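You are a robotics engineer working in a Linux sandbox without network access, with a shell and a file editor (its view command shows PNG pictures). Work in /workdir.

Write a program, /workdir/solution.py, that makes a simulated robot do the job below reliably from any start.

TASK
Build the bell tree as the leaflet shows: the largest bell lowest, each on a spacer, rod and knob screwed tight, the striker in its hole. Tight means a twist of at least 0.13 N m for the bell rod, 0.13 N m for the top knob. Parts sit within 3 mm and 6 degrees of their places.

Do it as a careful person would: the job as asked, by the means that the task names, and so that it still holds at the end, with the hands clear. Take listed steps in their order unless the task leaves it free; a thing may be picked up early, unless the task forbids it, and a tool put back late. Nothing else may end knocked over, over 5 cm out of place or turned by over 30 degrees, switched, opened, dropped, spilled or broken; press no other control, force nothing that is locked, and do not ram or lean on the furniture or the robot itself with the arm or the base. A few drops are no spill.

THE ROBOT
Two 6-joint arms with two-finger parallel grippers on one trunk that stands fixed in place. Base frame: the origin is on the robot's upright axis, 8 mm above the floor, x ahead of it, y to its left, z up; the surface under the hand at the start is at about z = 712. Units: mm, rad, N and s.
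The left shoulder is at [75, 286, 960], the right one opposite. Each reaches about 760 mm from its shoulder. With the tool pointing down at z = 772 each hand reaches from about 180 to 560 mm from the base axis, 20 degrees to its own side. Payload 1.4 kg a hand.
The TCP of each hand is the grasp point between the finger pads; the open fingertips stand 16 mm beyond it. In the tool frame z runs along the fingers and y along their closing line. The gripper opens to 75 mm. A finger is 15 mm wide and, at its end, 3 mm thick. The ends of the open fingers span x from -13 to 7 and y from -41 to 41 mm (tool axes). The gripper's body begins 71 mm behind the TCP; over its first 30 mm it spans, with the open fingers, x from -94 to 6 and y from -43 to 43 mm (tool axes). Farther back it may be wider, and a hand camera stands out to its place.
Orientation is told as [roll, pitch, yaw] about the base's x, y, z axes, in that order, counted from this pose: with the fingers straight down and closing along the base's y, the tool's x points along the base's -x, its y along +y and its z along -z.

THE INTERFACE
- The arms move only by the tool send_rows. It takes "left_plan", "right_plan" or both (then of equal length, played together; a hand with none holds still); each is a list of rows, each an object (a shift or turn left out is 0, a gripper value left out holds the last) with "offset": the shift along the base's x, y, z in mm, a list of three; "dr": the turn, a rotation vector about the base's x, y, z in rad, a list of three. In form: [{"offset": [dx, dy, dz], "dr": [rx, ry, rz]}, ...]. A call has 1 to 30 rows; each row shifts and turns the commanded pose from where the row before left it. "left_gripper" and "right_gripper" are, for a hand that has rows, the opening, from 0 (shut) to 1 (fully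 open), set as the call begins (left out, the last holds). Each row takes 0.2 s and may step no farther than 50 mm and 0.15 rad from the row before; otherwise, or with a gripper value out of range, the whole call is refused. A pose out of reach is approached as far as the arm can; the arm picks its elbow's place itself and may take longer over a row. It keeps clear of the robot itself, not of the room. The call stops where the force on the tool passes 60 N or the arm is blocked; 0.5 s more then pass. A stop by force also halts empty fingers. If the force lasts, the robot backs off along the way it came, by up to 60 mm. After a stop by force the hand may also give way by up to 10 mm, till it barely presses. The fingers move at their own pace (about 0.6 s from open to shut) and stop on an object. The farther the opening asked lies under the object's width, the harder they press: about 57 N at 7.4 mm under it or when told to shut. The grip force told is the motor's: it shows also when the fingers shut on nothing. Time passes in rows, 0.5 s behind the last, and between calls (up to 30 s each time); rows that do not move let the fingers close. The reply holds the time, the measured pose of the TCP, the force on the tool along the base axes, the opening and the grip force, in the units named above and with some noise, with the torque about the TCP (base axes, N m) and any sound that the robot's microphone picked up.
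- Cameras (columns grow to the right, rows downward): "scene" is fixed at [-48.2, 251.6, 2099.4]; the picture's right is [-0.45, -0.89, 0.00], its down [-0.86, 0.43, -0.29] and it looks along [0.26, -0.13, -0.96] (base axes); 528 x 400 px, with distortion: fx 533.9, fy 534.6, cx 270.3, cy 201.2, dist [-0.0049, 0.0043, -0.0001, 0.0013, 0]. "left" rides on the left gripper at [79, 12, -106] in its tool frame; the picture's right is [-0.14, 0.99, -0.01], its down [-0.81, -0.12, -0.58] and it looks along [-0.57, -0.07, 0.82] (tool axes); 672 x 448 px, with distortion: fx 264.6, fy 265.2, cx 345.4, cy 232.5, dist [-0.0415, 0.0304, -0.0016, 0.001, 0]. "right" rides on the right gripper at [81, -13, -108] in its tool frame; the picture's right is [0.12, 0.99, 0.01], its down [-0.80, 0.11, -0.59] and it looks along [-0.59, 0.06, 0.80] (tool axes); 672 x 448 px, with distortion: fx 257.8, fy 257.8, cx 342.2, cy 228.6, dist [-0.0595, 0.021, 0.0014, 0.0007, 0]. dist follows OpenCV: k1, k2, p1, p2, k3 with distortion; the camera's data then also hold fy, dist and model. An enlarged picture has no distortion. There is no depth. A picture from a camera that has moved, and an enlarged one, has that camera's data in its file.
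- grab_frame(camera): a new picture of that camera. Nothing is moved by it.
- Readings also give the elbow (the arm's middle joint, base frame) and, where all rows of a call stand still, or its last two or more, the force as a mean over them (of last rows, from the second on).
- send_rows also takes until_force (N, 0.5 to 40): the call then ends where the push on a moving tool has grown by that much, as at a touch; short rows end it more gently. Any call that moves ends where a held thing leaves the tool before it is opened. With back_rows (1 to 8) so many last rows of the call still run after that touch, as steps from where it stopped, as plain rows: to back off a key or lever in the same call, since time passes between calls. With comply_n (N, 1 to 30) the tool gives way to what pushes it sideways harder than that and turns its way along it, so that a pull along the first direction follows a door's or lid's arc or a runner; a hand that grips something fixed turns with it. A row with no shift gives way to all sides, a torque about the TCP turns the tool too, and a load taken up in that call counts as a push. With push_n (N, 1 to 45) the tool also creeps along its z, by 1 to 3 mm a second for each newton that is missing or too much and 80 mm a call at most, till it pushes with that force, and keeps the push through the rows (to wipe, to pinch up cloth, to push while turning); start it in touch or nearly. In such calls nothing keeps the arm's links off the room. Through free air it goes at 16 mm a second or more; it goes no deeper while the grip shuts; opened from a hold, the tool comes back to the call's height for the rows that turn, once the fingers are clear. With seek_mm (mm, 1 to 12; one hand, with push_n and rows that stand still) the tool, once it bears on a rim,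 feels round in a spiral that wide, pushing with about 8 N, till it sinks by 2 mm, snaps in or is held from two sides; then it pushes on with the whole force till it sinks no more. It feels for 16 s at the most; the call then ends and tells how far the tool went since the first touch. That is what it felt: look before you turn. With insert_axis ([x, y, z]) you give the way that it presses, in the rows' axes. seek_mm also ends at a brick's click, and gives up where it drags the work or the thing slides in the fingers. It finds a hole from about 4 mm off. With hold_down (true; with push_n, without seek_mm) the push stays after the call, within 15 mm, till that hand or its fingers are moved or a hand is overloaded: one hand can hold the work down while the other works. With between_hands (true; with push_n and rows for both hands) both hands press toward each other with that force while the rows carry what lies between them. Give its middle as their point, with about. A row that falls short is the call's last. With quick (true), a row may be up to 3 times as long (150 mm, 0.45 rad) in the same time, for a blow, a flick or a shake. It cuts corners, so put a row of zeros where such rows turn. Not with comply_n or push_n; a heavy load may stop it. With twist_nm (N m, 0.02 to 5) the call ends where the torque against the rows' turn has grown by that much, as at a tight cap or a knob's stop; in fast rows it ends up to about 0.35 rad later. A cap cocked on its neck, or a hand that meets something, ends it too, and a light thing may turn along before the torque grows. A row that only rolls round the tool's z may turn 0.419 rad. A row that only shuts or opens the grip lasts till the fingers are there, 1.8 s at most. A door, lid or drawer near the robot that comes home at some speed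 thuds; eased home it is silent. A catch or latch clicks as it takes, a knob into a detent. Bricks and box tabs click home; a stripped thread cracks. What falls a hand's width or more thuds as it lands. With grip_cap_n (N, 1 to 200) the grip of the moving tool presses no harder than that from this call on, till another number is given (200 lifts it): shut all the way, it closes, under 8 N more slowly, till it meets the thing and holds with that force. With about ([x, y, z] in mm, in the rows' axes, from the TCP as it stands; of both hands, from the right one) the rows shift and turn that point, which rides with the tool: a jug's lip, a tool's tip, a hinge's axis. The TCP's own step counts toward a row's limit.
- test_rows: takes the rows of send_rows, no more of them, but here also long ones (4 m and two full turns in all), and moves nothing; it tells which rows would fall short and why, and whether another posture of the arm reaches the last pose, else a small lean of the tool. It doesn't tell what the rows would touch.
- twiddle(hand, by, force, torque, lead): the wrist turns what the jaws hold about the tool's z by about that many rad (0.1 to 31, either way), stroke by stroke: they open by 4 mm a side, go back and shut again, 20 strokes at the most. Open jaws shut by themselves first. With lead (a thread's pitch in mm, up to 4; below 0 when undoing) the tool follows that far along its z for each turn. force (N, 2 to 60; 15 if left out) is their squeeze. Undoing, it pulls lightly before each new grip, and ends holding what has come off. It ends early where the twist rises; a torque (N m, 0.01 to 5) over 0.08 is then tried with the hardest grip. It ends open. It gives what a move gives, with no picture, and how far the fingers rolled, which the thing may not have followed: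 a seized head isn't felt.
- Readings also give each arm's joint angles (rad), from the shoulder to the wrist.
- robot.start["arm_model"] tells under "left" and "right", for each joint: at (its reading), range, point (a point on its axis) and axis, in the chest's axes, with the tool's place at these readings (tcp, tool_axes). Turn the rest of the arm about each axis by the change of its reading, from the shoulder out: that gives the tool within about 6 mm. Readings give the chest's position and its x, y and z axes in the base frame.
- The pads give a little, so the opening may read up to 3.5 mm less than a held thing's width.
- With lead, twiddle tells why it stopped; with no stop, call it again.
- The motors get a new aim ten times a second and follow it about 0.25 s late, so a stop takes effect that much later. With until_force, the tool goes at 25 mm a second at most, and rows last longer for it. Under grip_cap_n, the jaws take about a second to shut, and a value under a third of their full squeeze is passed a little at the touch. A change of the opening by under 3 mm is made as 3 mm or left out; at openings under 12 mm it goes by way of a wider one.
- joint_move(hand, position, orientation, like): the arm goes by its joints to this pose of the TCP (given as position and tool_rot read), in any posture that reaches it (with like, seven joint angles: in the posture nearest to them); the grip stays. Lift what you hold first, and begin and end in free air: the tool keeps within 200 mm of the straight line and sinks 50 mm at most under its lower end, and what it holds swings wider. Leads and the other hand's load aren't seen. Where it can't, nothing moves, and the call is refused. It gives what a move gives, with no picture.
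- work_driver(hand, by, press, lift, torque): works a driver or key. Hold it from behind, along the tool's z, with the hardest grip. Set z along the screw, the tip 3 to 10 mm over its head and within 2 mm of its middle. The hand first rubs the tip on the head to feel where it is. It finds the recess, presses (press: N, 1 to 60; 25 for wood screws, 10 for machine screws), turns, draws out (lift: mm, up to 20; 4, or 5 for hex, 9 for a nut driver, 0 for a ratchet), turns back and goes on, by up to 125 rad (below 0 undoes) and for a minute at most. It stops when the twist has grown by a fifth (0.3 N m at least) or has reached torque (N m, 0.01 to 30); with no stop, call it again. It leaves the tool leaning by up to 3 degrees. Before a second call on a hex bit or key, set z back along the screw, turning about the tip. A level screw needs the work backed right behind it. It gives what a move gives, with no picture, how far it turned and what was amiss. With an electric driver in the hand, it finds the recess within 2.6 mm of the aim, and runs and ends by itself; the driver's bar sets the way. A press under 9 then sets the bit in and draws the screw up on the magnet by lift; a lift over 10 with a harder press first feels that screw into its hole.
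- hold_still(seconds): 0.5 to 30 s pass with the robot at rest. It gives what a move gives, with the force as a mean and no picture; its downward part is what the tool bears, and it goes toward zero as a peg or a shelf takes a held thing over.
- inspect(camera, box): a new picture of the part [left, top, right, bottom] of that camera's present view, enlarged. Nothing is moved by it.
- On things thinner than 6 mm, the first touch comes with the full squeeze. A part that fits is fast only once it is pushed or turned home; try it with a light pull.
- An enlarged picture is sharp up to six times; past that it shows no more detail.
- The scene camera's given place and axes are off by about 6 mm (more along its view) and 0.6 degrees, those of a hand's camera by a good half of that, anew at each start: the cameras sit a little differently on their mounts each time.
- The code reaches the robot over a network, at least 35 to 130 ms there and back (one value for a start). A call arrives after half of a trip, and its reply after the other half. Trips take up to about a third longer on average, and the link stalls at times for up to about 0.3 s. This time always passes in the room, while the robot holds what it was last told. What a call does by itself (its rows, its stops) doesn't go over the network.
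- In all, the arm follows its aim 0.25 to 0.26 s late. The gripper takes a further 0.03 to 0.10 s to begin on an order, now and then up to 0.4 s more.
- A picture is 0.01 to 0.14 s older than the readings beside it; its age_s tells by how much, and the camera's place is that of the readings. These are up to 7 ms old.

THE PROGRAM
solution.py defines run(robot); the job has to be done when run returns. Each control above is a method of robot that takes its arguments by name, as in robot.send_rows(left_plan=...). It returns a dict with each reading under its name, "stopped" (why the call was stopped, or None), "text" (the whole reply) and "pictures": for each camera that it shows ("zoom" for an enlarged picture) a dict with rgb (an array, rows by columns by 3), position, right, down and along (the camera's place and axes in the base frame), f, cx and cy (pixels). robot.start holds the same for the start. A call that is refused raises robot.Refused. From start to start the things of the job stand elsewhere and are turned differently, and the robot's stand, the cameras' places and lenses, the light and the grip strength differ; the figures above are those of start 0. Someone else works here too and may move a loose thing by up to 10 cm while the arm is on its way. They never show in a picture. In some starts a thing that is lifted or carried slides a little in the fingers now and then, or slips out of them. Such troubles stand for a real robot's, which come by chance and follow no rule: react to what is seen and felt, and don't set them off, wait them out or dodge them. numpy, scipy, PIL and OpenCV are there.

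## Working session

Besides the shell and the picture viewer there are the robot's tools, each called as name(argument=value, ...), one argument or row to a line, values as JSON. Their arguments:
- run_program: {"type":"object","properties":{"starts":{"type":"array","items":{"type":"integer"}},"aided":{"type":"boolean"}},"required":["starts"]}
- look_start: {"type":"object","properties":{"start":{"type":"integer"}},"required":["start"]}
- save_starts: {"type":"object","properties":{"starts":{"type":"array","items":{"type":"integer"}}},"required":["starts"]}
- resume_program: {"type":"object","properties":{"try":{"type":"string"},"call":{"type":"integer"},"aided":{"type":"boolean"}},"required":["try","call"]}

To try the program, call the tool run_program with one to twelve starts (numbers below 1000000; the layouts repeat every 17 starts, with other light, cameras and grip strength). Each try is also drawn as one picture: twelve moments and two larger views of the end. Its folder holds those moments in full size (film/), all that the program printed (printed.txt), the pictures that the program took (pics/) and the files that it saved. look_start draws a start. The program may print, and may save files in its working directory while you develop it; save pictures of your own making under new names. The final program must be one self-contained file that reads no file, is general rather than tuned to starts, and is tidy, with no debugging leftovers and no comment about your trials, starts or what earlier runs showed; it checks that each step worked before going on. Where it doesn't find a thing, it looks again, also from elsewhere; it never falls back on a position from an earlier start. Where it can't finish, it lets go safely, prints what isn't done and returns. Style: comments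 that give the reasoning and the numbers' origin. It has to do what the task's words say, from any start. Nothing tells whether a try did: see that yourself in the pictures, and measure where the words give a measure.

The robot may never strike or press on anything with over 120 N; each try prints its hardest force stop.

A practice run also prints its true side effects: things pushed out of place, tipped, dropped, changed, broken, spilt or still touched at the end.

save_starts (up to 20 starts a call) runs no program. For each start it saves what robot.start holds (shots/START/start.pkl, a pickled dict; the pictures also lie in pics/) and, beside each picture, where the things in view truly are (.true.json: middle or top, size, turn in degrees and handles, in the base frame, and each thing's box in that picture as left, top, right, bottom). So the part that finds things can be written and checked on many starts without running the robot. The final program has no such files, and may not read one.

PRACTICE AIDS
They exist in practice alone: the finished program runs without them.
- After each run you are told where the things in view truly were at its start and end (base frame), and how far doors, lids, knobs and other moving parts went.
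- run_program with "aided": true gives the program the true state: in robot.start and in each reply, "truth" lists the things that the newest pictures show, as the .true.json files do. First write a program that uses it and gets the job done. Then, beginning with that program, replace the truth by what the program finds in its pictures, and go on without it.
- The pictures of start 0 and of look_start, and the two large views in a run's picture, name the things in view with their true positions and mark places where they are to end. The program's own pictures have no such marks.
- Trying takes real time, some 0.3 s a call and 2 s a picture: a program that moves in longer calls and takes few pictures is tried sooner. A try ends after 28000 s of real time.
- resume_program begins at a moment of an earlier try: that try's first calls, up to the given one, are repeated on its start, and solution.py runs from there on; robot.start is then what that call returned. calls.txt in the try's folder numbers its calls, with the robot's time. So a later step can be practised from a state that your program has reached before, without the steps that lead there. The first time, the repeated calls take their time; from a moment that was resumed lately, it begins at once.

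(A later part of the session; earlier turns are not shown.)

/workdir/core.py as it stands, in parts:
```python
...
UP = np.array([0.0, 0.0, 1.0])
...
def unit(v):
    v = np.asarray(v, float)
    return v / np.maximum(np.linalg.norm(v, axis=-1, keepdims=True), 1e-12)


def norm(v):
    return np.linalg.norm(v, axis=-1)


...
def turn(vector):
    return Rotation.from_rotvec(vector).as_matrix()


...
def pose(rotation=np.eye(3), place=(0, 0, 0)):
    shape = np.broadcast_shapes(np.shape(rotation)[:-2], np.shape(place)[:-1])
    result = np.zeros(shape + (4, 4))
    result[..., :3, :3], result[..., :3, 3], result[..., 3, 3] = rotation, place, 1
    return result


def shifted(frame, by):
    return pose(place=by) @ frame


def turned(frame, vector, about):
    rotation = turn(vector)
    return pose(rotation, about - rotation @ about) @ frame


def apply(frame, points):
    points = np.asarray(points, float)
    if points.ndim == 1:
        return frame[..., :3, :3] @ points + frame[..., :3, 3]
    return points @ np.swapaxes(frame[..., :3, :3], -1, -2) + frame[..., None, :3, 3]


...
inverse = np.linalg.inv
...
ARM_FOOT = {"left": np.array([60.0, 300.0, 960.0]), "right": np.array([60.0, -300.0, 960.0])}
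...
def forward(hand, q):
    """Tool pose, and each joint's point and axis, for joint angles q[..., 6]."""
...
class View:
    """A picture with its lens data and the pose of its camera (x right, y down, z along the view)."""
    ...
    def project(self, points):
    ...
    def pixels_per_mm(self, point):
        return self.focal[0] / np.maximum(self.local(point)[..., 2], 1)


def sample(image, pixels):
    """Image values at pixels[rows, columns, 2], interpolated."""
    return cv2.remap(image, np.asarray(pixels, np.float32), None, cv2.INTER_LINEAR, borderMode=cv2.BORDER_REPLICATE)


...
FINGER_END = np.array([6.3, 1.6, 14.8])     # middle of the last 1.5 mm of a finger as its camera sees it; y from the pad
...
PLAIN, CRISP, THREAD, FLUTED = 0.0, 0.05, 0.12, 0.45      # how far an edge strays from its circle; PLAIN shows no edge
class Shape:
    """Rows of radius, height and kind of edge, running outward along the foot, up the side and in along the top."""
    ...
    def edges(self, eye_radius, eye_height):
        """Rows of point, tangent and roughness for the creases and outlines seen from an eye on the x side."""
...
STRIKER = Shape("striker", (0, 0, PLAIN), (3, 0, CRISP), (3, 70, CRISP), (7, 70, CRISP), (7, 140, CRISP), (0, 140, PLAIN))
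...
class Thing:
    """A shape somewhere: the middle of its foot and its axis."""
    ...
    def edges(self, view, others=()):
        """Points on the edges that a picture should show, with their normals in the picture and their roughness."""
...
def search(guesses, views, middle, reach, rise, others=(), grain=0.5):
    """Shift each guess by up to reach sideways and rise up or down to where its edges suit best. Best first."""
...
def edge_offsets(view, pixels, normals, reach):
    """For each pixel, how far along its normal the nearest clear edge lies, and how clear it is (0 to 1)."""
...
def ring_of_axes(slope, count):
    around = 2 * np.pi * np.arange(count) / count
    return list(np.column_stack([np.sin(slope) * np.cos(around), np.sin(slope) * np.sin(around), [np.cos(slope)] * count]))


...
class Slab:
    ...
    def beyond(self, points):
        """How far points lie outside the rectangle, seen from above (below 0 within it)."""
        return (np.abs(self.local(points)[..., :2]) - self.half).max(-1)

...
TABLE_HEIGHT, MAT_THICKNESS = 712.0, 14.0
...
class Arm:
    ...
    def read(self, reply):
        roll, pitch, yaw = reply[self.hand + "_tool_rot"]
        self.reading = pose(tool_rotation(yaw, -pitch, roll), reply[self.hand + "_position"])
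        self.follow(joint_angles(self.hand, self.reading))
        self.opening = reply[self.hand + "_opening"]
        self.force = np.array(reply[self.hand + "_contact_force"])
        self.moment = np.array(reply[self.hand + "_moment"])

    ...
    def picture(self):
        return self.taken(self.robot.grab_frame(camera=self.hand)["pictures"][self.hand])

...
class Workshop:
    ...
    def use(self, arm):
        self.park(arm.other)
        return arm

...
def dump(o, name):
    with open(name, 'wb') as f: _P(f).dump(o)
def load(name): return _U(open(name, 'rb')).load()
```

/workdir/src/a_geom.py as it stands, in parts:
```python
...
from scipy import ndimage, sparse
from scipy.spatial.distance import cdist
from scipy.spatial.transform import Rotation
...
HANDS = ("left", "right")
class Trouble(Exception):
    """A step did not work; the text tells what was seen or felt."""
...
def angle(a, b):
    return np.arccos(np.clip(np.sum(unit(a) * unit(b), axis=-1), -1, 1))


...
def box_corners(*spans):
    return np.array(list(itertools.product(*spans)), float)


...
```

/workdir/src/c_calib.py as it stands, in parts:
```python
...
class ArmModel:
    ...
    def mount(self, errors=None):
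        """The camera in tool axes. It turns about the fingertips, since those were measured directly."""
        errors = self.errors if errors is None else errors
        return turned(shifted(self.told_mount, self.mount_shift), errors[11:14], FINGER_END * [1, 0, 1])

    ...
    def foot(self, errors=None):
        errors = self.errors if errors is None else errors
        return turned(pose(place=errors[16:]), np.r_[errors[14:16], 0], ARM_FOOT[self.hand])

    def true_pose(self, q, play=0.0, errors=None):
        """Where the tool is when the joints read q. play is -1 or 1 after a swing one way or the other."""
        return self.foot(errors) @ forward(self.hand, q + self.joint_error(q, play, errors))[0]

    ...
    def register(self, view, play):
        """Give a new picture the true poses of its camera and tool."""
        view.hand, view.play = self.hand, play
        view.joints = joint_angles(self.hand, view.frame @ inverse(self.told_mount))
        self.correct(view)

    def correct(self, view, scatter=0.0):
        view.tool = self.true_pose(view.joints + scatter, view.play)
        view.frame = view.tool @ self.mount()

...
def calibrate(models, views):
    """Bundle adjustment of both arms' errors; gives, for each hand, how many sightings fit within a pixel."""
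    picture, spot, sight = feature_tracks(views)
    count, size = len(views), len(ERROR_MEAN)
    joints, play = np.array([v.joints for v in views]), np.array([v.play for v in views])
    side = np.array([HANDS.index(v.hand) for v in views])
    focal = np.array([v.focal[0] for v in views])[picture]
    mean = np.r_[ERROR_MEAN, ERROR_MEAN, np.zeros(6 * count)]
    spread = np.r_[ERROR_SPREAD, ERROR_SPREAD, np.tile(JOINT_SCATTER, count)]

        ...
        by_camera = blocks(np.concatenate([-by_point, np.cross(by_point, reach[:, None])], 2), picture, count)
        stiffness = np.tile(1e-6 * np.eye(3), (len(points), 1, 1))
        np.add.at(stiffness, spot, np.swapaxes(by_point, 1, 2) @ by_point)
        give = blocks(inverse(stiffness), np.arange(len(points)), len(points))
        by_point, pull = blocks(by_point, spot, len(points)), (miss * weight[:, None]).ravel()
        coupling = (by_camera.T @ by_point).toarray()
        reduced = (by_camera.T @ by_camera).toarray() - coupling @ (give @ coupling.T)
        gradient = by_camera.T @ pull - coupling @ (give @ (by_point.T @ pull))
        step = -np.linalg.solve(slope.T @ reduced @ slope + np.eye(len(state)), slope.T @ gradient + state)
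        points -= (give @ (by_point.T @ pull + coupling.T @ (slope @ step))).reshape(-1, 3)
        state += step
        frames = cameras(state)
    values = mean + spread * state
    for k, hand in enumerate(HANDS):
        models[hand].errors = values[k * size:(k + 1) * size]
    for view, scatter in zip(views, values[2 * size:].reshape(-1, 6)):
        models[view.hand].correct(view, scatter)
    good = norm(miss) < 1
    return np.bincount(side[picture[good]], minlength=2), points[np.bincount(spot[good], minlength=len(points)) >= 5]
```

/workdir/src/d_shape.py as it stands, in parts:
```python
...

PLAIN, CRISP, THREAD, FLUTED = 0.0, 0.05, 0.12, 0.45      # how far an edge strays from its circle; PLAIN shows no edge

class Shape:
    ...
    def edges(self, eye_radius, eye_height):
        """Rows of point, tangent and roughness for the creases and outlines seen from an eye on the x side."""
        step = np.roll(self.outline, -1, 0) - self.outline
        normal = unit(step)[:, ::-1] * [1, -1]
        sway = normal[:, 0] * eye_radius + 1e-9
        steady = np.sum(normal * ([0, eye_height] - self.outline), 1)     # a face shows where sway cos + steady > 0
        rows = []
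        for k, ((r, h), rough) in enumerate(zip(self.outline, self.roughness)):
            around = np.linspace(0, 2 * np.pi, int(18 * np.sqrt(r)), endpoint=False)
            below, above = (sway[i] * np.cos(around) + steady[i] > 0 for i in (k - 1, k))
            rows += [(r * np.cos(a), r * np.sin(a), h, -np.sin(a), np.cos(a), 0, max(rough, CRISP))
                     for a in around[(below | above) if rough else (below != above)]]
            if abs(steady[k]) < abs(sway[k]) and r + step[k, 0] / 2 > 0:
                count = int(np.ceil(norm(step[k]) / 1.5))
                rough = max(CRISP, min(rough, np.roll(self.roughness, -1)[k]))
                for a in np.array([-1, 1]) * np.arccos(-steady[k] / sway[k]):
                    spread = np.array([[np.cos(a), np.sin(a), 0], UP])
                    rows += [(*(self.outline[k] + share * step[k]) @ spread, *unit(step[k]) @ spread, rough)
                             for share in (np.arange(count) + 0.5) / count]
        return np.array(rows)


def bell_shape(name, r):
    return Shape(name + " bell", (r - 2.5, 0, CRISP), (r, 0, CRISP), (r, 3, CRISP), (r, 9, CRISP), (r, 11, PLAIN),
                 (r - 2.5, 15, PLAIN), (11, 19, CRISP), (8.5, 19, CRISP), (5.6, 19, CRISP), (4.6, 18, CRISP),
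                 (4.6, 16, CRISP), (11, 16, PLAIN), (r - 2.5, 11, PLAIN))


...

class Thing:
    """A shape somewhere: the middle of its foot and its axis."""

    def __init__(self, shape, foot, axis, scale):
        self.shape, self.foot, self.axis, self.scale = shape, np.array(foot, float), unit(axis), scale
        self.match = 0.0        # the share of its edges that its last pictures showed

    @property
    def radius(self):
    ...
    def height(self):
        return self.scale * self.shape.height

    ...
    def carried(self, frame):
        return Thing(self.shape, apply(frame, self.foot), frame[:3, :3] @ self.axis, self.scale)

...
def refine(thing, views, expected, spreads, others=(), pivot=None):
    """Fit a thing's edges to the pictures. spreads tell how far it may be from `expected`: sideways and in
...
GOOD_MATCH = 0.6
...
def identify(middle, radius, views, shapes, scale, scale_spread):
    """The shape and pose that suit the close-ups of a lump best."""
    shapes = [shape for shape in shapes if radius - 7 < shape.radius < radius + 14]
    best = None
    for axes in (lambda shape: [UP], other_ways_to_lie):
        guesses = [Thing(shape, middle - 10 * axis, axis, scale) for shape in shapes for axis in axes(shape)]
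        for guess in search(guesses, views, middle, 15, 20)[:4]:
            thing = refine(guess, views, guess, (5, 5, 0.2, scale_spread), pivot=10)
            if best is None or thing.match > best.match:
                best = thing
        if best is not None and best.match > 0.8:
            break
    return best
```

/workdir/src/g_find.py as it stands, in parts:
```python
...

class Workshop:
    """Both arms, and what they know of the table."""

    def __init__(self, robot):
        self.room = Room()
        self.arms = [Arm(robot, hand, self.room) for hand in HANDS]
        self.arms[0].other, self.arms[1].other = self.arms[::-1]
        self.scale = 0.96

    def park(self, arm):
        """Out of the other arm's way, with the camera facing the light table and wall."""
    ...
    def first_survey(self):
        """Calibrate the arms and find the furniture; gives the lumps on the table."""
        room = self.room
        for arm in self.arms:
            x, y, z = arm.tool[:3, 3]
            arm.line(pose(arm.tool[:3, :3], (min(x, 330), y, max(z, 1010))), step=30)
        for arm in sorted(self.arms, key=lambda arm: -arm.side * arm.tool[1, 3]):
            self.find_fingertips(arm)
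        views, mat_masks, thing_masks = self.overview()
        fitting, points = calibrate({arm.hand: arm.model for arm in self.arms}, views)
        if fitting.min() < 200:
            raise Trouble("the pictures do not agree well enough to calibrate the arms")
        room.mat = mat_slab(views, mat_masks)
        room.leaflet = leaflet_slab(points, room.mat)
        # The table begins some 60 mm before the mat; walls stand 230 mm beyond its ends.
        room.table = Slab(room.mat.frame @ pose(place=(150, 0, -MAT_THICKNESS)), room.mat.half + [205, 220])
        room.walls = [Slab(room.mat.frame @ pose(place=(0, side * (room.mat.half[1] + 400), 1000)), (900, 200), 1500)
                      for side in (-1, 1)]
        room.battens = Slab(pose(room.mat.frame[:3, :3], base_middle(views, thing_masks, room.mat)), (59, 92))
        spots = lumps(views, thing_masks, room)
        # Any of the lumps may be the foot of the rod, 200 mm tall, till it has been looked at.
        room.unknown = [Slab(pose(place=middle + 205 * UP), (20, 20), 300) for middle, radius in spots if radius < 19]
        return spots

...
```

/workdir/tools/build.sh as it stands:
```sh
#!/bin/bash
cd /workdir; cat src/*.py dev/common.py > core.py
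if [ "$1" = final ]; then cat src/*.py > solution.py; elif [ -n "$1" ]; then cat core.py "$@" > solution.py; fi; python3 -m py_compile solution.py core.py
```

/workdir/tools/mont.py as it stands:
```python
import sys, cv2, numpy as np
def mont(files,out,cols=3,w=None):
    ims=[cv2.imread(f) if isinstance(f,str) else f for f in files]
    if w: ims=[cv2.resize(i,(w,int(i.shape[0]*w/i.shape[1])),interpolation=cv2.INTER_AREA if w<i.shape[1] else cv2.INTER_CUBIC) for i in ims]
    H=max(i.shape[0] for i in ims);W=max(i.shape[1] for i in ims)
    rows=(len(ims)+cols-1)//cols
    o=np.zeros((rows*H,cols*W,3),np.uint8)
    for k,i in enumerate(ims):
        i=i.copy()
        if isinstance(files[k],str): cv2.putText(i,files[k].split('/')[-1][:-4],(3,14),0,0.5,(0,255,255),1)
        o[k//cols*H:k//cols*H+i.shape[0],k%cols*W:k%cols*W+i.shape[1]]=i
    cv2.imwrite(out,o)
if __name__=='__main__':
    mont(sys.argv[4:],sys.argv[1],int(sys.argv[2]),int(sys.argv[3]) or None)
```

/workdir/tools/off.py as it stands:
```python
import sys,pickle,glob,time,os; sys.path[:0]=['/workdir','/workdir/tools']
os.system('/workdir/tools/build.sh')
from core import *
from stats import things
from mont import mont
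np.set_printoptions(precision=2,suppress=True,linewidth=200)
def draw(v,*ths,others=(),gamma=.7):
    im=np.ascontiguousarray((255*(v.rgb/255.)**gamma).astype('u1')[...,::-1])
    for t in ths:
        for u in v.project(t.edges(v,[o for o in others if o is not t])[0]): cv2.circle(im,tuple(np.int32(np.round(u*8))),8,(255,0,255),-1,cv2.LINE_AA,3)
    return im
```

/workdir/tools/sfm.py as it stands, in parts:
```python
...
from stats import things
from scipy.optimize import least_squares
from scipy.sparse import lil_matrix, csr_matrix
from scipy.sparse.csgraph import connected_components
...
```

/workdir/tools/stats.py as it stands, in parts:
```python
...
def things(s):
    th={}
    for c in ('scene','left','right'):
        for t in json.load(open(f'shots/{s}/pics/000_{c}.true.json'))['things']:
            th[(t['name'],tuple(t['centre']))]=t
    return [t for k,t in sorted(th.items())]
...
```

View /workdir/my/m.png

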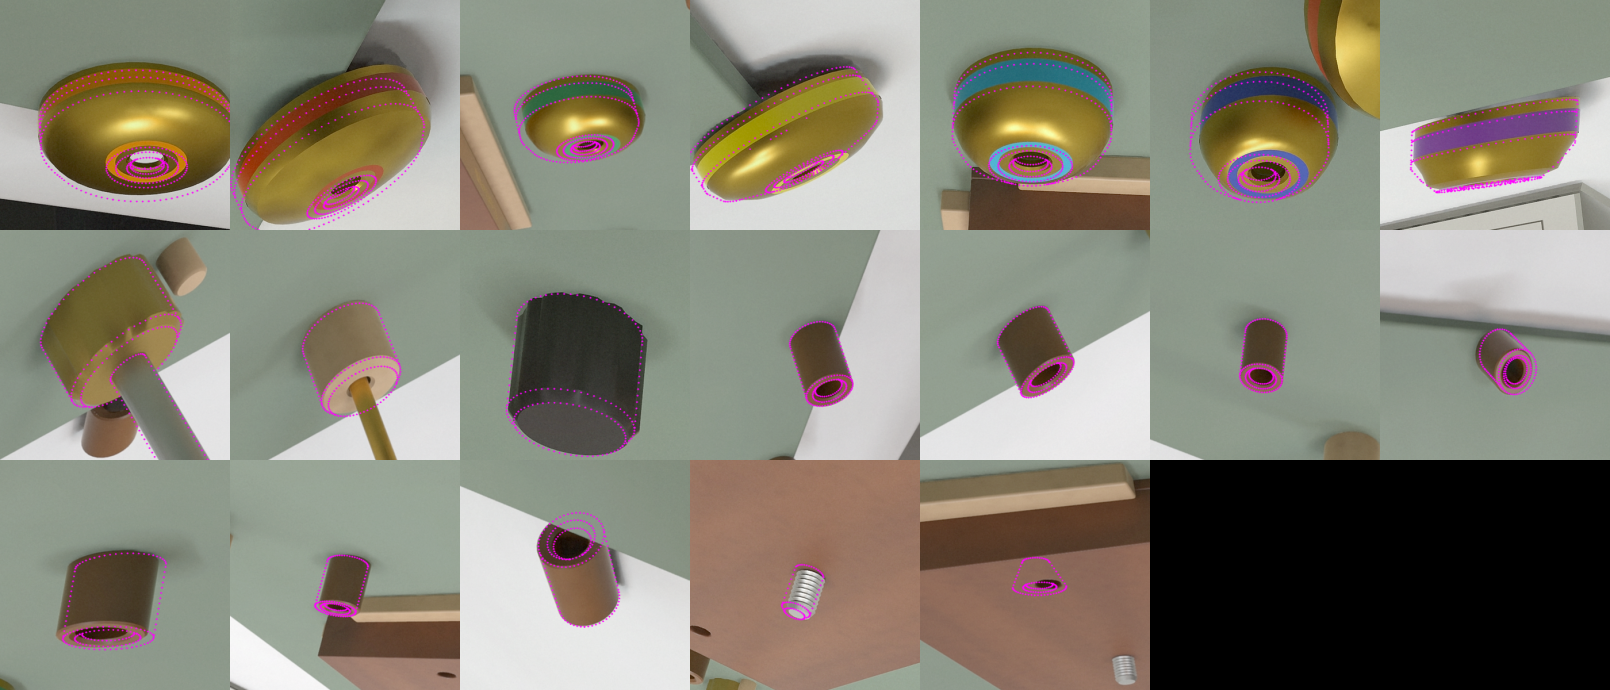

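View /workdir/my/m2.png

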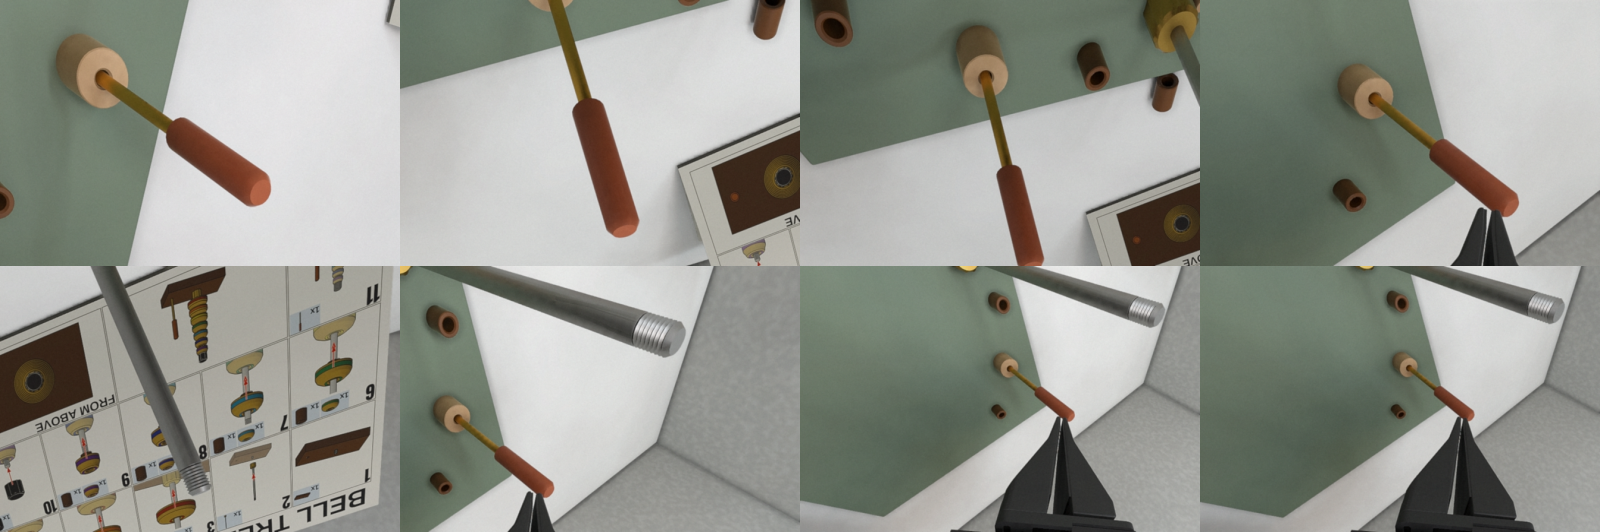

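```bash
cd /workdir && cat > tools/prof.py <<'E'
from off import *
def fit_profile(make,p0,sig,items,iters=(1.2,1,.8,.6,.5,.4,.3,.2,.15,.1,.1),tilt=.03):
    """items: (view, thing, arg); make(p,arg)->Shape. joint GN on shared params and per-view poses"""
    p=np.array(p0,float); sig=np.ones(len(p))*sig; T=[]
    for v,t,a in items:
        g=Thing(make(p,a),t.foot,t.axis,t.scale); T.append(search([g],[v],g.foot+10*g.axis,5,0)[0])
    for sl in iters:
        H=np.diag(sig**-2.); b=-(p-p0)/sig**2; keep=[]
        for (v,t0,a),t in zip(items,T):
            t.shape=sh=make(p,a); D=np.array([(make(p+.01*e,a).outline-sh.outline)/.01 for e in np.eye(len(p))])
            P,N,ro=t.edges(v); u=v.project(P); s=v.pixels_per_mm(P); tol=(sl+1.5*ro)*s+.6; m,c=edge_offsets(v,u,N,tol)
            B=np.stack([np.sum((v.project(P+.01*e)-u)*N,1)/.01 for e in np.eye(3)],1); o=(P-t.foot)/t.scale; h=o@t.axis; rv=o-h[:,None]*t.axis; rh=np.c_[norm(rv),h]
            A=sh.outline; S=np.roll(A,-1,0)-A; f=np.clip(np.sum((rh[:,None]-A)*S,2)/np.sum(S*S,1),0,1); k=norm(A+f[...,None]*S-rh[:,None]).argmin(1); f=f[np.arange(len(k)),k][:,None]
            d=D[:,k]*(1-f)+D[:,(k+1)%len(A)]*f; Jp=(d[...,0]*np.sum(B*unit(rv),1)+d[...,1]*(B@t.axis)).T
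            cen=t.foot+10*t.axis; Jx=np.c_[B,np.cross(P-cen,B)]; wt=c/(1+(m/tol)**4)*.2/(ro*s+.25)**2; t.match=np.mean(c/(1+(m/tol)**4))
            sp=np.array([2.5,2.5,2.5,tilt,tilt,tilt]); x=np.r_[cen-t0.foot-10*t0.axis,np.cross(t0.axis,t.axis)]
            Hx=inverse(Jx.T@(wt[:,None]*Jx)+np.diag(sp**-2)); C=Jp.T@(wt[:,None]*Jx); bx=Jx.T@(wt*m)-x/sp**2
            H+=Jp.T@(wt[:,None]*Jp)-C@Hx@C.T; b+=Jp.T@(wt*m)-C@Hx@bx; keep.append((Hx,C,bx,cen))
        dp=np.linalg.solve(H,b); p+=dp
        for t,(Hx,C,bx,cen) in zip(T,keep):
            x=Hx@(bx-C.T@dp); t.axis=turn(x[3:])@t.axis; t.foot=cen+x[:3]-10*t.axis
    print(sh.name,p,'+-',np.sqrt(np.diag(inverse(H))).max().round(2),'match',np.mean([t.match for t in T]).round(2))
    return p,T
class Lite(Shape):
    STEP=.1
    def __init__(s,name,*o):
        r=np.array(o,float); s.name,s.outline,s.roughness,s.o=name,r[:,:2],r[:,2],o; s.radius,s.height=s.outline.max(0)
    @functools.cached_property
    def distances(s): return Shape(s.name,*s.o).distances
E
cat > tools/t_a.py <<'E'
from prof import *
w,spots,V,V2,tall,V3,lag,start=load('runs/010_start3/log.pkl'); T=load('my/T3.pkl'); C=CRISP; ims=[]
for t in T: t.scale=.997
it=lambda ks:[(v,T[k],T[k].shape.radius) for k in ks for v in V[k]+V2[k]]
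def bell(p,r): return Lite('bell%d'%r,(r-2.5,0,C),(r,0,C),(r+p[0],p[1],C),(r+p[0],p[2],C),(r,p[3],0),(r-p[4],p[5],C if r==29 else 0),(p[6],19,C),(p[7],19,C),(p[8],19,C),(p[9],p[10],C),(p[9],p[11],C),(9,p[11],0),(r-2.5,8,0))
def show(I,TT,k): ims.append(draw(I[k][0],TT[k])[24:424,136:536])
for k in (1,0,3,2,4,5,6):
    I=it([k]); p,TT=fit_profile(bell,[0,1.5,6.5,8.5,2.5,13,11,8.5,5.6,4.6,18,16],1,I); show(I,TT,2)
I=it(range(10,16)); p,TT=fit_profile(lambda p,a:Lite('sp',(p[0],p[2],C),(p[1],0,C),(8,0,C),(8,p[3],C),(p[1],p[3],C),(p[0],p[3]-p[2],C)),[4.6,5.6,1,20],1,I); show(I,TT,2)
F=FLUTED
I=it([9]); p,TT=fit_profile(lambda p,a:Lite('knob',(0,0,0),(p[0],0,F),(p[0],p[1],F),(p[2],p[3],C),(0,p[3],0)),[12.6,20,11,22],1,I); show(I,TT,3)
I=it([7]); p,TT=fit_profile(lambda p,a:Lite('rod',(0,0,0),(p[0],0,F),(p[0],p[1],F),(p[2],p[3],C),(p[4],p[3],C),(p[4],190,C),(0,190,0)),[12.6,20,11,22,4],1,I); show(I,TT,3)
I=[(v,T[7],0) for v in V3[2]]; p,TT=fit_profile(lambda p,a:Lite('rodtip',(0,0,0),(4,0,C),(4,p[0],C),(p[1],p[2],THREAD),(p[3],201.5,C),(0,201.5,0)),[190,4,200.4,2.9],1,I); ims+=[cv2.resize(draw(I[1][0],TT[1])[0:200,472:],(400,400))]
I=it([8]); p,TT=fit_profile(lambda p,a:Lite('holder',(p[2],0,0),(p[0],0,C),(p[0],p[1],C),(p[2],p[1],C)),[13,22,4.5],2,I); show(I,TT,3)
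s=Thing(STRIKER,TT[2].foot,UP,.997); G=[Thing(STRIKER,s.foot,a,.997) for a in [UP]+ring_of_axes(.03,6)+ring_of_axes(.06,12)]; s=search(G,V3[0],s.middle,4,0)[0]
I=[(v,s,0) for v in V3[0]+V3[1]]; p,TT=fit_profile(lambda p,a:Lite('striker',(0,22,0),(p[0],22,0),(p[0],p[1],C),(p[2],p[1],C),(7,p[3],C),(7,p[4],C),(p[5],140,C),(0,140,0)),[3,80,6,81,138,5],3,I,iters=(4,3,3,2,2,1,1,.6,.4,.2,.1)); show(I,TT,0); show(I,TT,1)
I=it([17]); p,TT=fit_profile(lambda p,a:Lite('stud',(0,0,0),(p[0],0,THREAD),(p[0],p[1],THREAD),(p[2],p[3],C),(0,p[3],0)),[4,10.9,2.9,12],1,I); ims+=[cv2.resize(draw(I[2][0],TT[2])[124:324,236:436],(400,400))]
ims+=[cv2.resize(draw(v,gamma=.5)[124:324,236:436],(400,400)) for v in V[18]+V2[18][:1]]
mont(ims,'my/m.png',6,265)
E
python3 tools/t_a.py
```

```text
bell29 [ 0.12  2.86  8.86  9.08  2.08 13.85 10.94  8.45  5.6   4.64 17.78 17.61] +- 0.13 match 0.89
bell27 [ 0.1   2.71  8.75  9.2   1.6  13.09 10.98  8.45  5.63  4.65 17.78 15.74] +- 0.18 match 0.94
bell25 [ 0.11  2.89  8.9   9.29  2.13 13.83 10.93  8.41  5.63  4.7  17.77 15.67] +- 0.11 match 0.9
bell23 [ 0.07  2.75  8.72  9.05  2.02 13.68 10.96  8.46  5.58  4.6  17.7  17.71] +- 0.12 match 0.92
bell21 [ 0.1   2.76  8.83  9.25  1.75 13.27 10.99  8.42  5.64  4.61 17.79 17.82] +- 0.12 match 0.96
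bell19 [ 0.15  2.81  8.87  9.34  2.25 14.08 10.96  8.43  5.63  4.62 17.78 17.81] +- 0.18 match 0.93
bell17 [ 0.12  2.86  8.96  9.23  3.43 17.62 10.94  8.34  5.61  4.68 17.75 15.73] +- 0.11 match 0.9
sp [ 4.63  5.64  1.06 19.82] +- 0.03 match 0.89
knob [12.89 19.21 11.05 21.98] +- 0.26 match 0.85
rod [12.79 19.45 11.03 21.92  3.97] +- 0.23 match 0.91
rodtip [190.94   3.91 199.79   2.96] +- 0.1 match 0.86
holder [12.6  21.52  4.45] +- 0.1 match 0.8
striker [  2.88  84.36   5.98  85.46 139.54   5.24] +- 0.64 match 0.79
stud [ 3.99  8.73  2.98 10.6 ] +- 0.13 match 0.94
```

View /workdir/my/m.png

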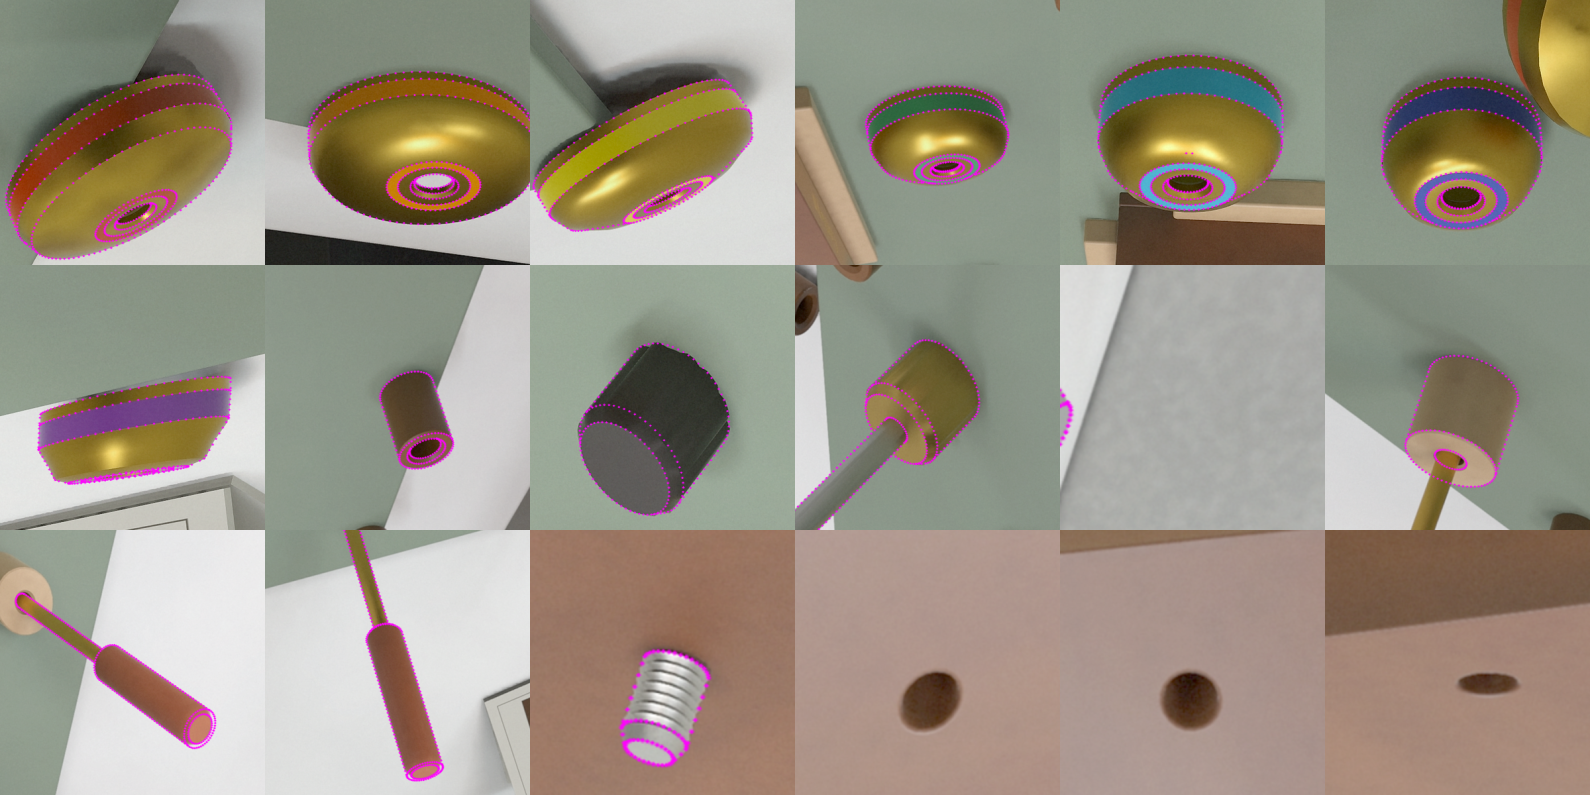

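```bash
cd /workdir && python3 - <<'E'
p='/workdir/src/d_shape.py'; s=open(p).read()
a=s.index('def bell_shape'); b=s.index('class Thing')
s=s[:a]+'''def bell_shape(colour, r):
    """Skirt with a coloured band, shoulder, flat top with a coloured ring, chamfered bore."""
    return Shape(colour + " bell", (r - 2, 0, CRISP), (r, 0, CRISP), (r + 0.1, 2.8, CRISP), (r + 0.1, 8.85, CRISP),
                 (r - 2, 13.8, PLAIN), (10.96, 19, CRISP), (8.43, 19, CRISP), (5.62, 19, CRISP), (4.63, 17.8, CRISP),
                 (4.63, 15.7, CRISP), (5.62, 14.5, CRISP), (10, 14.5, PLAIN), (r - 2, 8.5, PLAIN))


BELLS = [bell_shape(colour, 29 - 2 * k) for k, colour in enumerate("red orange yellow green teal blue purple".split())]
SPACER = Shape("spacer", (4.63, 1.1, CRISP), (5.63, 0, CRISP), (8, 0, CRISP), (8, 19.9, CRISP), (5.63, 19.9, CRISP),
               (4.63, 18.8, CRISP))
KNOB = Shape("knob", (0, 14, PLAIN), (4.2, 14, PLAIN), (4.2, 1.2, CRISP), (5.4, 0, CRISP), (12.8, 0, FLUTED),
             (12.8, 19.3, FLUTED), (11.04, 22, CRISP), (0, 22, PLAIN))
ROD = Shape("rod", (0, 0, PLAIN), (12.8, 0, FLUTED), (12.8, 19.3, FLUTED), (11.04, 22, CRISP), (3.98, 22, CRISP),
            (3.98, 191, CRISP), (3.93, 199.7, THREAD), (2.97, 201.5, CRISP), (0, 201.5, PLAIN))
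STUD = Shape("stud", (0, 0, PLAIN), (3.97, 0, THREAD), (3.97, 8.7, THREAD), (2.97, 10.5, CRISP), (0, 10.5, PLAIN))
STRIKER = Shape("striker", (0, 0, PLAIN), (2.95, 0, CRISP), (2.95, 85, CRISP), (6, 85, CRISP), (7, 86, CRISP),
                (7, 137, CRISP), (5, 140, CRISP), (0, 140, PLAIN))
HOLDER = Shape("striker's holder", (4.5, 0, PLAIN), (12.8, 0, THREAD), (12.8, 21.8, THREAD), (4.5, 21.8, THREAD))
# The wood around the striker's hole, drawn as a flat plate of which only the inner rim shows.
HOLE = Shape("striker's hole", (4, 0, PLAIN), (9, 0, UNSEEN), (9, 1, UNSEEN), (4, 1, CRISP))


'''+s[b:]
s=s.replace('(4, 0, PLAIN), (9, 0, UNSEEN)','(4, 0, UNSEEN), (9, 0, UNSEEN)')
s=s.replace('''PLAIN, CRISP, THREAD, FLUTED = 0.0, 0.05, 0.12, 0.45      # how far an edge strays from its circle; PLAIN shows no edge''','''CRISP, THREAD, FLUTED = 0.05, 0.12, 0.4     # kinds of edge, by how far they stray from their circle
PLAIN, UNSEEN = 0.0, -1.0                   # a corner that shows only as an outline, and one that never shows''')
s=s.replace('''            around = np.linspace(0, 2 * np.pi, int(18''','''            if rough == UNSEEN:
                continue
            around = np.linspace(0, 2 * np.pi, int(18''')
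s=s.replace('''    shapes = [shape for shape in shapes if radius - 7 < shape.radius < radius + 14]
''','''    # The black knob and the pale holder are much alike in their edges.
    light = np.mean([np.percentile(sample(view.rgb, view.project(middle + box_corners(*[range(-8, 9, 4)] * 3))[None]), 75)
                     / np.percentile(view.rgb, 40) for view in views])
    shapes = [shape for shape in shapes if radius - 7 < shape.radius < radius + 14
              and shape is not (KNOB if light > 0.9 else HOLDER)]
''')
open(p,'w').write(s)
p='/workdir/src/c_calib.py'; s=open(p).read()
s=s.replace('''        step = -np.linalg.solve(slope.T @ reduced @ slope + np.eye(len(state)), slope.T @ gradient + state)
''','''        doubt = inverse(slope.T @ reduced @ slope + np.eye(len(state)))
        step = -doubt @ (slope.T @ gradient + state)
''')
s=s.replace('''    return np.bincount(side[picture[good]], minlength=2), points[np.bincount(spot[good], minlength=len(points)) >= 5]
''','''    if np.bincount(side[picture[good]], minlength=2).min() < 200:
        raise Trouble("the pictures do not agree well enough to calibrate the arms")
    leeway = spread[:2 * size, None] * np.linalg.cholesky(doubt[:2 * size, :2 * size])
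    return points[np.bincount(spot[good], minlength=len(points)) >= 5], leeway
''').replace('''gives, for each hand, how many sightings fit within a pixel."""''','''gives the spots' places, and as columns the changes of the errors
    that the pictures leave open."""''')
open(p,'w').write(s)
p='/workdir/src/g_find.py'; s=open(p).read()
s=s.replace('''        fitting, points = calibrate({arm.hand: arm.model for arm in self.arms}, views)
        if fitting.min() < 200:
            raise Trouble("the pictures do not agree well enough to calibrate the arms")
''','''        points, self.leeway = calibrate(self.models, views)
''').replace('''        self.scale = 0.96
''','''        self.models = {arm.hand: arm.model for arm in self.arms}
        self.scale = 0.96
''')
s=s.replace('''

class Workshop:''','''

def calibrate_on_parts(models, leeway, things, close_ups, on_mat):
    """Second stage, from the close-ups: each part is at one place, and those that stand on the mat are upright
    and on one level. This levels the whole picture of the table. Gives the parts' scale and the mat's height."""
    scale = np.median([thing.scale for thing in things if thing.shape in BELLS])
    rows = []
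    for k, (thing, views) in enumerate(zip(things, close_ups)):
        sized = Thing(thing.shape, thing.foot, thing.axis, scale)
        for view in views:
            seen = refine(search([sized], [view], sized.foot, 3, 0)[0], [view], sized, (20, 20, 0.2, 1e-4), pivot=10)
            if seen.match > GOOD_MATCH and thing.shape in (SPACER, *BELLS):
                seen = seen.carried(inverse(view.frame))
                rows.append((k, HANDS.index(view.hand), view.joints, view.play, seen.middle, seen.axis, seen.height))
    index, side, joints, play, middles, axes, heights = map(np.array, zip(*rows))
    before, level = np.r_[models["left"].errors, models["right"].errors], np.array(on_mat)[index]

    def errors(state):
        return (before + leeway @ state[:len(before)]).reshape(2, -1)

    def misses(state):
        frames = np.zeros((len(index), 4, 4))
        for k, (hand, own) in enumerate(zip(HANDS, errors(state))):
            frames[side == k] = models[hand].true_pose(joints[side == k], play[side == k], own) @ models[hand].mount(own)
        reach = (frames[:, :3, :3] @ middles[..., None])[..., 0] * (1 + state[-2] / 100)
        off = frames[:, :3, 3] + reach - state[len(before):-2].reshape(-1, 3)[index]
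        off -= 0.6 * unit(reach) * np.sum(off * unit(reach), 1, keepdims=True)      # the depth is known less well
        lean = (frames[:, :3, :3] @ axes[..., None])[level, :2, 0]
        feet = state[len(before) + 2:-2:3][index] - heights / 2
        return np.r_[state[:len(before)] / 2, off.ravel() / 0.5, lean.ravel() / 0.01, (feet[level] - state[-1]) / 0.5]

    first = np.r_[0 * before, np.ravel([thing.middle for thing in things]), 0, TABLE_HEIGHT + MAT_THICKNESS]
    state = least_squares(misses, least_squares(misses, first, max_nfev=4).x, loss="cauchy", f_scale=2, max_nfev=12).x
    for hand, own in zip(HANDS, errors(state)):
        models[hand].errors = own
    return scale * (1 + state[-2] / 100), state[-1]


class Workshop:''',1)
open(p,'w').write(s)
p='/workdir/src/a_geom.py'; s=open(p).read()
s=s.replace("from scipy.spatial.distance","from scipy.optimize import least_squares\nfrom scipy.spatial.distance",1)
open(p,'w').write(s)
E
cat > tools/t_a.py <<'E'
from off import *
import json
w,spots,V,V2,tall,V3,lag,start=load('runs/010_start3/log.pkl'); M={a.hand:a.model for a in w.arms}
W=[];pq=0
for f in sorted(glob.glob('runs/010_start3/pics/*t.json'))[2:]:
    d=json.load(open(f)); d['rgb']=cv2.imread(f[:-4]+'png')[...,::-1].copy(); v=View(d); h=f.split('_')[-1][:-5]; M[h].register(v,0.); v.play=np.sign(v.joints[0]-pq); pq=v.joints[0]; v.opening=2; W.append(v)
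P,lee=calibrate(M,W); print(len(W),len(P))
def ident(s,sp):
    for vv in V+V2:
        for v in vv: M[v.hand].correct(v)
    return [identify(m,r if k<17 else 5,v,[STUD] if k==17 else [HOLE] if k==18 else BELLS+[SPACER,KNOB,ROD,HOLDER],s,sp) for k,((m,r),v) in enumerate(zip(spots,V))]
def val(T):
    E=[]
    for t,vv in zip(T,V2):
        for v in vv:
            s=refine(search([t],[v],t.foot,5,0)[0],[v],t,(20,20,.2,1e-4),pivot=10)
            if s.match>.7 and t.shape in BELLS+[SPACER]: d=s.middle-t.middle; r=unit(t.middle-v.place); E.append([norm(np.cross(d,r)),d@r,np.degrees(angle(s.axis,t.axis))])
    print(len(E),'lat,depth,ang rms',np.sqrt(np.mean(np.square(E),0)),'max',np.abs(E).max(0))
    D=np.array([min((t.middle-x['centre'] for t in T),key=norm) for x in things(3)]); print('vs truth',D.mean(0),D.std(0))
T=ident(.96,.03); val(T); t0=time.time()
s,z=calibrate_on_parts(M,lee,T,V,[t.axis[2]>.997 and w.room.mat.beyond(t.foot)<-5 for t in T]); print(s,z,time.time()-t0)
T=ident(s,1e-4); val(T); print([(t.shape.name[:4],round(float(t.match),2),round(float(t.foot[2]-z),1),round(float(np.degrees(angle(t.axis,UP))),1)) for t in T]); print(T[17].foot,T[18].foot)
for h in HANDS: print(np.degrees(M[h].errors[:16]),M[h].errors[16:])
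E
python3 tools/t_a.py
```

```text
32 456
23 lat,depth,ang rms [1.34 1.88 0.71] max [2.77 4.58 1.5 ]
vs truth [-5.12  7.29 -9.67] [ 4.82  2.43 15.04]
0.9851747530487943 745.3491096123207 2.8285481929779053
22 lat,depth,ang rms [1.74 1.99 1.04] max [3.58 4.82 3.01]
vs truth [0.22 6.51 1.9 ] [ 5.07  2.03 13.82]
[('oran', 0.92, 1.6, 0.2), ('red ', 0.38, -6.7, 23.0), ('gree', 0.89, 5.6, 0.5), ('yell', 0.91, -4.2, 20.3), ('teal', 0.94, 1.0, 0.5), ('blue', 0.89, 0.6, 0.3), ('purp', 0.86, -3.7, 25.1), ('rod', 0.9, 4.5, 0.5), ('stri', 0.81, 3.0, 0.9), ('knob', 0.81, -0.2, 0.4), ('spac', 0.81, -0.7, 1.7), ('spac', 0.82, 1.7, 0.4), ('spac', 0.87, -0.6, 0.9), ('spac', 0.8, 1.1, 0.4), ('spac', 0.8, -0.2, 1.6), ('spac', 0.87, -0.6, 1.0), ('spac', 0.57, -5.9, 88.7), ('stud', 0.92, 24.5, 0.5), ('stri', 0.81, 22.0, 4.5)]
[440.52  11.99 769.83] [440.68 -61.48 767.35]
[ 0.35  0.4   1.16  0.59 -1.87 -0.87 -0.35  0.32 -1.3   0.22 -0.14  0.05 -0.34  0.12 -0.11 -1.51] [0.35 0.78 0.47]
[ 0.77  0.35 -0.27 -0.5  -0.11  2.26 -0.27  0.25 -2.02 -4.83 -0.08  0.09 -0.22  0.15 -0.04 -1.27] [-0.22 -0.67  2.79]
```

```bash
cd /workdir && cat > tools/t_b.py <<'E'
from off import *
w,spots,V,V2,tall,V3,lag,start=load('runs/010_start3/log.pkl'); M={a.hand:a.model for a in w.arms}; T=load('my/T3.pkl')
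print([t['size'] for t in things(3) if 'rod' in t['name']])
R=[]
for k,t in enumerate(T):
    if t.shape not in BELLS+[SPACER]: continue
    t.scale=.992
    for v in V[k]+V2[k]:
        G=[Thing(t.shape,t.foot+d*unit(t.foot-v.place),t.axis,t.scale) for d in(-6,0,6)]
        s=max([refine(g,[v],t,(20,20,.2,1e-4),pivot=10) for g in search(G,[v],t.foot,5,0)],key=lambda s:s.match)
        if s.match>.75:
            l=min([l for l in lag if l[0]==v.hand and norm(l[3]-l[1])>.02],key=lambda l:norm(l[3]-v.joints)); s=s.carried(inverse(v.frame))
            R.append((k,HANDS.index(v.hand),v.joints,np.sign(l[3]-l[1]),s.middle,s.axis,t.axis[2]>.99))
dump(R,'my/R3.pkl')
k,side,q,dirn,mid,ax,up=map(np.array,zip(*R)); print(len(k))
groups={'off':(6,.05),'sag':(6,.03),'play1':(1,.003),'camr':(3,.005),'foot':(6,np.r_[.005,.005,.005,3,3,3]),'dir':(6,.01),'tsign':(6,.01),'gain':(6,.02),'sin':(12,.01),'camt':(3,4),'camR':(3,.03),'links':(6,2),'f':(1,.02),'axes':(12,.01)}
def solve(use):
    sg=np.concatenate([np.ones(groups[g][0])*groups[g][1] for g in use]); n=len(sg)
    def par(x,i):
        p={g:np.zeros(groups[g][0]) for g in groups}; a=x[i*n:(i+1)*n]*sg; c=0
        for g in use: p[g]=a[c:c+groups[g][0]]; c+=groups[g][0]
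        return p
    def res(x,show=False):
        F=np.zeros((len(k),4,4)); m=mid.copy()
        for i,h in enumerate(HANDS):
            p=par(x,i); o=side==i; Q=q[o]; tool,pts,axs=forward(h,Q); lev=np.cross(axs,apply(tool,[-38.,0,-120])[:,None]-pts)[...,2]/300
            e=p['off']+p['sag']*lev+dirn[o]*(p['dir']+np.eye(6)[0]*p['play1'])+p['tsign']*np.tanh(lev/.02)+p['gain']*(Q-Q.mean(0))+p['sin'][:6]*np.sin(2*Q)+p['sin'][6:]*np.cos(2*Q)
            t,pts,axs=forward(h,Q+e); t[:,:3,3]+=np.sum(unit(np.diff(pts[:,:5],axis=1))*p['links'][:4,None],1)+axs[:,1]*p['links'][4]
            for j in range(1,6):
                b=unit(np.cross(axs[:,j],axs[:,j-1]) if j in(1,4,5) else pts[:,j]-pts[:,j-1]); r=turn(b*p['axes'][j]+np.cross(axs[:,j],b)*p['axes'][6+j]); t=pose(r,pts[:,j]-(r@pts[:,j,:,None])[...,0])@t
            mo=turned(shifted(M[h].told_mount,M[h].mount_shift+p['camt']),p['camr']+p['camR'],FINGER_END*[1,0,1])
            F[o]=turned(pose(place=p['foot'][3:]),p['foot'][:3],ARM_FOOT[h])@t@mo; m[o,2]*=1+p['f'][0]
        re=(F[:,:3,:3]@m[...,None])[...,0]*(1+np.where(k<7,x[-2],x[-3])[:,None]/100); X=F[:,:3,3]+re; c=np.array([X[k==j].mean(0) for j in k]); off=X-c; d=np.sum(off*unit(re),1); lat=off-d[:,None]*unit(re)
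        lean=(F[:,:3,:3]@ax[...,None])[up,:2,0]; ft=(c[:,2]-np.where(k<7,9.4,9.9))[up]-741-x[-1]
        if show: print(use[5:],'lat %.2f dep %.2f lean %.2f feet %.2f'%(np.sqrt(np.mean(norm(lat)**2)),d.std(),np.degrees(np.sqrt(np.mean(lean**2))),ft.std()),x[-3:],end=' ')
        return np.r_[x[:2*n],lat.ravel()/.4,d/1,lean.ravel()/.008,ft/1]
    s=least_squares(res,np.zeros(2*n+3),max_nfev=8); res(s.x,True); print('cost',round(s.cost))
    if len(use)>5: print('    ',*[par(s.x,i)[use[-1]]*(1 if use[-1] in('camt','links') else 57.3) for i in(0,1)])
    return s.cost
B=list(groups)[:5]; solve(B)
for g in list(groups)[5:]: solve(B+[g])
E
python3 tools/t_b.py
```

```text
[[26.0, 26.0, 201.0]]
43
[] lat 0.54 dep 0.63 lean 0.61 feet 0.33 [-2.22  0.45  4.37] cost 127
['dir'] lat 0.42 dep 0.61 lean 0.59 feet 0.39 [-2.44  0.29  5.91] cost 107
     [-0.13 -0.01 -0.01  0.09 -0.07 -0.05] [-0.14  0.   -0.06 -0.04  0.   -0.18]
['tsign'] lat 0.39 dep 0.62 lean 0.63 feet 0.31 [-2.14  0.55  4.22] cost 107
     [ 0.    0.04 -0.04 -0.15 -0.26  0.06] [ 0.    0.02 -0.   -0.09 -0.11 -0.44]
['gain'] lat 0.50 dep 0.60 lean 0.59 feet 0.36 [-1.92  0.71  2.99] cost 115
     [-0.47 -0.17  0.13  0.37 -0.33  0.03] [ 0.14  1.11  0.5   0.48 -0.17 -0.17]
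['sin'] lat 0.38 dep 0.59 lean 0.55 feet 0.34 [-1.98  0.87  4.71] cost 94
     [-0.18 -0.03 -0.2   0.12 -0.38  0.05  0.31 -0.15  0.01 -0.08 -0.29  0.01] [-0.16  0.79 -0.27 -0.19 -0.31 -0.2  -0.21 -0.1   0.14 -0.24  0.15 -0.06]
['camt'] lat 0.53 dep 0.66 lean 0.55 feet 0.24 [-2.21  0.39  7.71] cost 114
     [-1.11 -0.18 -1.6 ] [-0.16 -0.66 -3.19]
['camR'] lat 0.54 dep 0.67 lean 0.60 feet 0.32 [-2.32  0.37  4.65] cost 124
     [ 0.17 -0.28  0.16] [-0.09 -0.42  0.81]
['links'] lat 0.50 dep 0.64 lean 0.58 feet 0.28 [-1.97  0.6   7.48] cost 116
     [-0.76  1.83 -2.27  1.03  0.05 -0.  ] [ 0.72  1.73  0.56 -1.74 -0.67 -0.  ]
['f'] lat 0.55 dep 0.59 lean 0.55 feet 0.23 [-1.75  0.8   3.81] cost 116
     [0.07] [-0.51]
['axes'] lat 0.48 dep 0.65 lean 0.60 feet 0.37 [-2.27  0.55  5.32] cost 116
     [-0.   -0.01 -0.07 -0.3  -0.04  0.57  0.   -0.08 -0.11  0.12 -0.19  0.09] [ 0.   -0.08  0.12 -0.09 -0.03 -0.41  0.   -0.07 -0.02 -0.15 -0.47  0.03]
```

```bash
cd /workdir && cat > tools/t_c.py <<'E'
from prof import *
w,spots,V,V2,tall,V3,lag,start=load('runs/010_start3/log.pkl'); T=load('my/T3.pkl'); C=CRISP
print([t['size'] for t in things(3) if 'spacer' in t['name']][0])
for t in T: t.scale=.997
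for k in (12,15,4):
    v=V2[k][0]; t=refine(search([T[k]],[v],T[k].foot,5,0)[0],[v],T[k],(20,20,.2,1e-4)); u=v.project(t.middle-(0 if k>7 else 4)*UP+t.radius*unit(np.cross(UP,v.place-t.foot))); n=unit(u-v.project(t.middle))
    print(v.hand,v.pixels_per_mm(t.foot).round(1),sample(np.float32(v.rgb),u+np.arange(-5,6)[None,:,None]*n+np.arange(-5,6)[:,None,None]*n[::-1]*[1,-1]).mean(0)[:,1].round())
I=[(v,T[k],0) for k in range(10,16) for v in V[k]+V2[k]]
for g in(.5,1,2.2):
    for v,_,_ in I: v.tones=np.float32(120*((v.rgb+10.*(g<1))/120)**g); v.__dict__.pop('noise',None)
    p,TT=fit_profile(lambda p,a:Lite('sp',(p[0],p[2],C),(p[1],0,C),(8,0,C),(8,p[3],C),(p[1],p[3],C),(p[0],p[3]-p[2],C)),[4.6,5.6,1,20],1,I,iters=(.8,.5,.3,.2,.1,.1))
    print(g,np.mean([norm(refine(t,[v],t,(20,20,.2,1e-4)).foot-v.place)/norm(t0.foot-v.place) for t,(v,t0,_) in zip(TT,I)]))
E
python3 tools/t_c.py
```

```text
[16.0, 16.0, 20.0]
right 4.6 [ 43.  46.  50.  55.  63.  79. 104. 117. 118. 117. 117.]
right 4.3 [ 43.  46.  50.  57.  69.  96. 125. 138. 137. 137. 138.]
left 6.5 [ 65.  68.  72.  84.  98. 107. 115. 123. 123. 122. 121.]
sp [ 4.63  5.64  1.05 19.79] +- 0.03 match 0.88
0.5 1.021386022283871
sp [ 4.65  5.65  1.05 19.8 ] +- 0.03 match 0.89
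1 1.0197775142925527
sp [ 4.7   5.68  1.05 19.8 ] +- 0.03 match 0.88
2.2 1.0175469136458992
```

```bash
cd /workdir && cat > tools/t_c.py <<'E'
from off import *
R=load('my/R3.pkl'); T=load('my/T3.pkl'); th=things(3)
tr=[np.array(min(th,key=lambda x:norm(t.middle-x['centre']))['centre']) for t in T]
o=[]
for a,b in itertools.combinations(R,2):
    if a[1]==b[1] and norm(a[2]-b[2])<.003 and a[0]!=b[0]: o.append((a[1],a[0],b[0],int(norm(tr[a[0]]-tr[b[0]])),round(float(norm(a[4]-b[4])/norm(tr[a[0]]-tr[b[0]])),3)))
print(o)
E
python3 tools/t_c.py
```

```text
[(0, 1, 5, 58, 0.998), (0, 1, 5, 58, 1.0), (1, 2, 10, 149, 0.989), (0, 3, 5, 184, 0.996), (1, 10, 14, 61, 1.034)]
```

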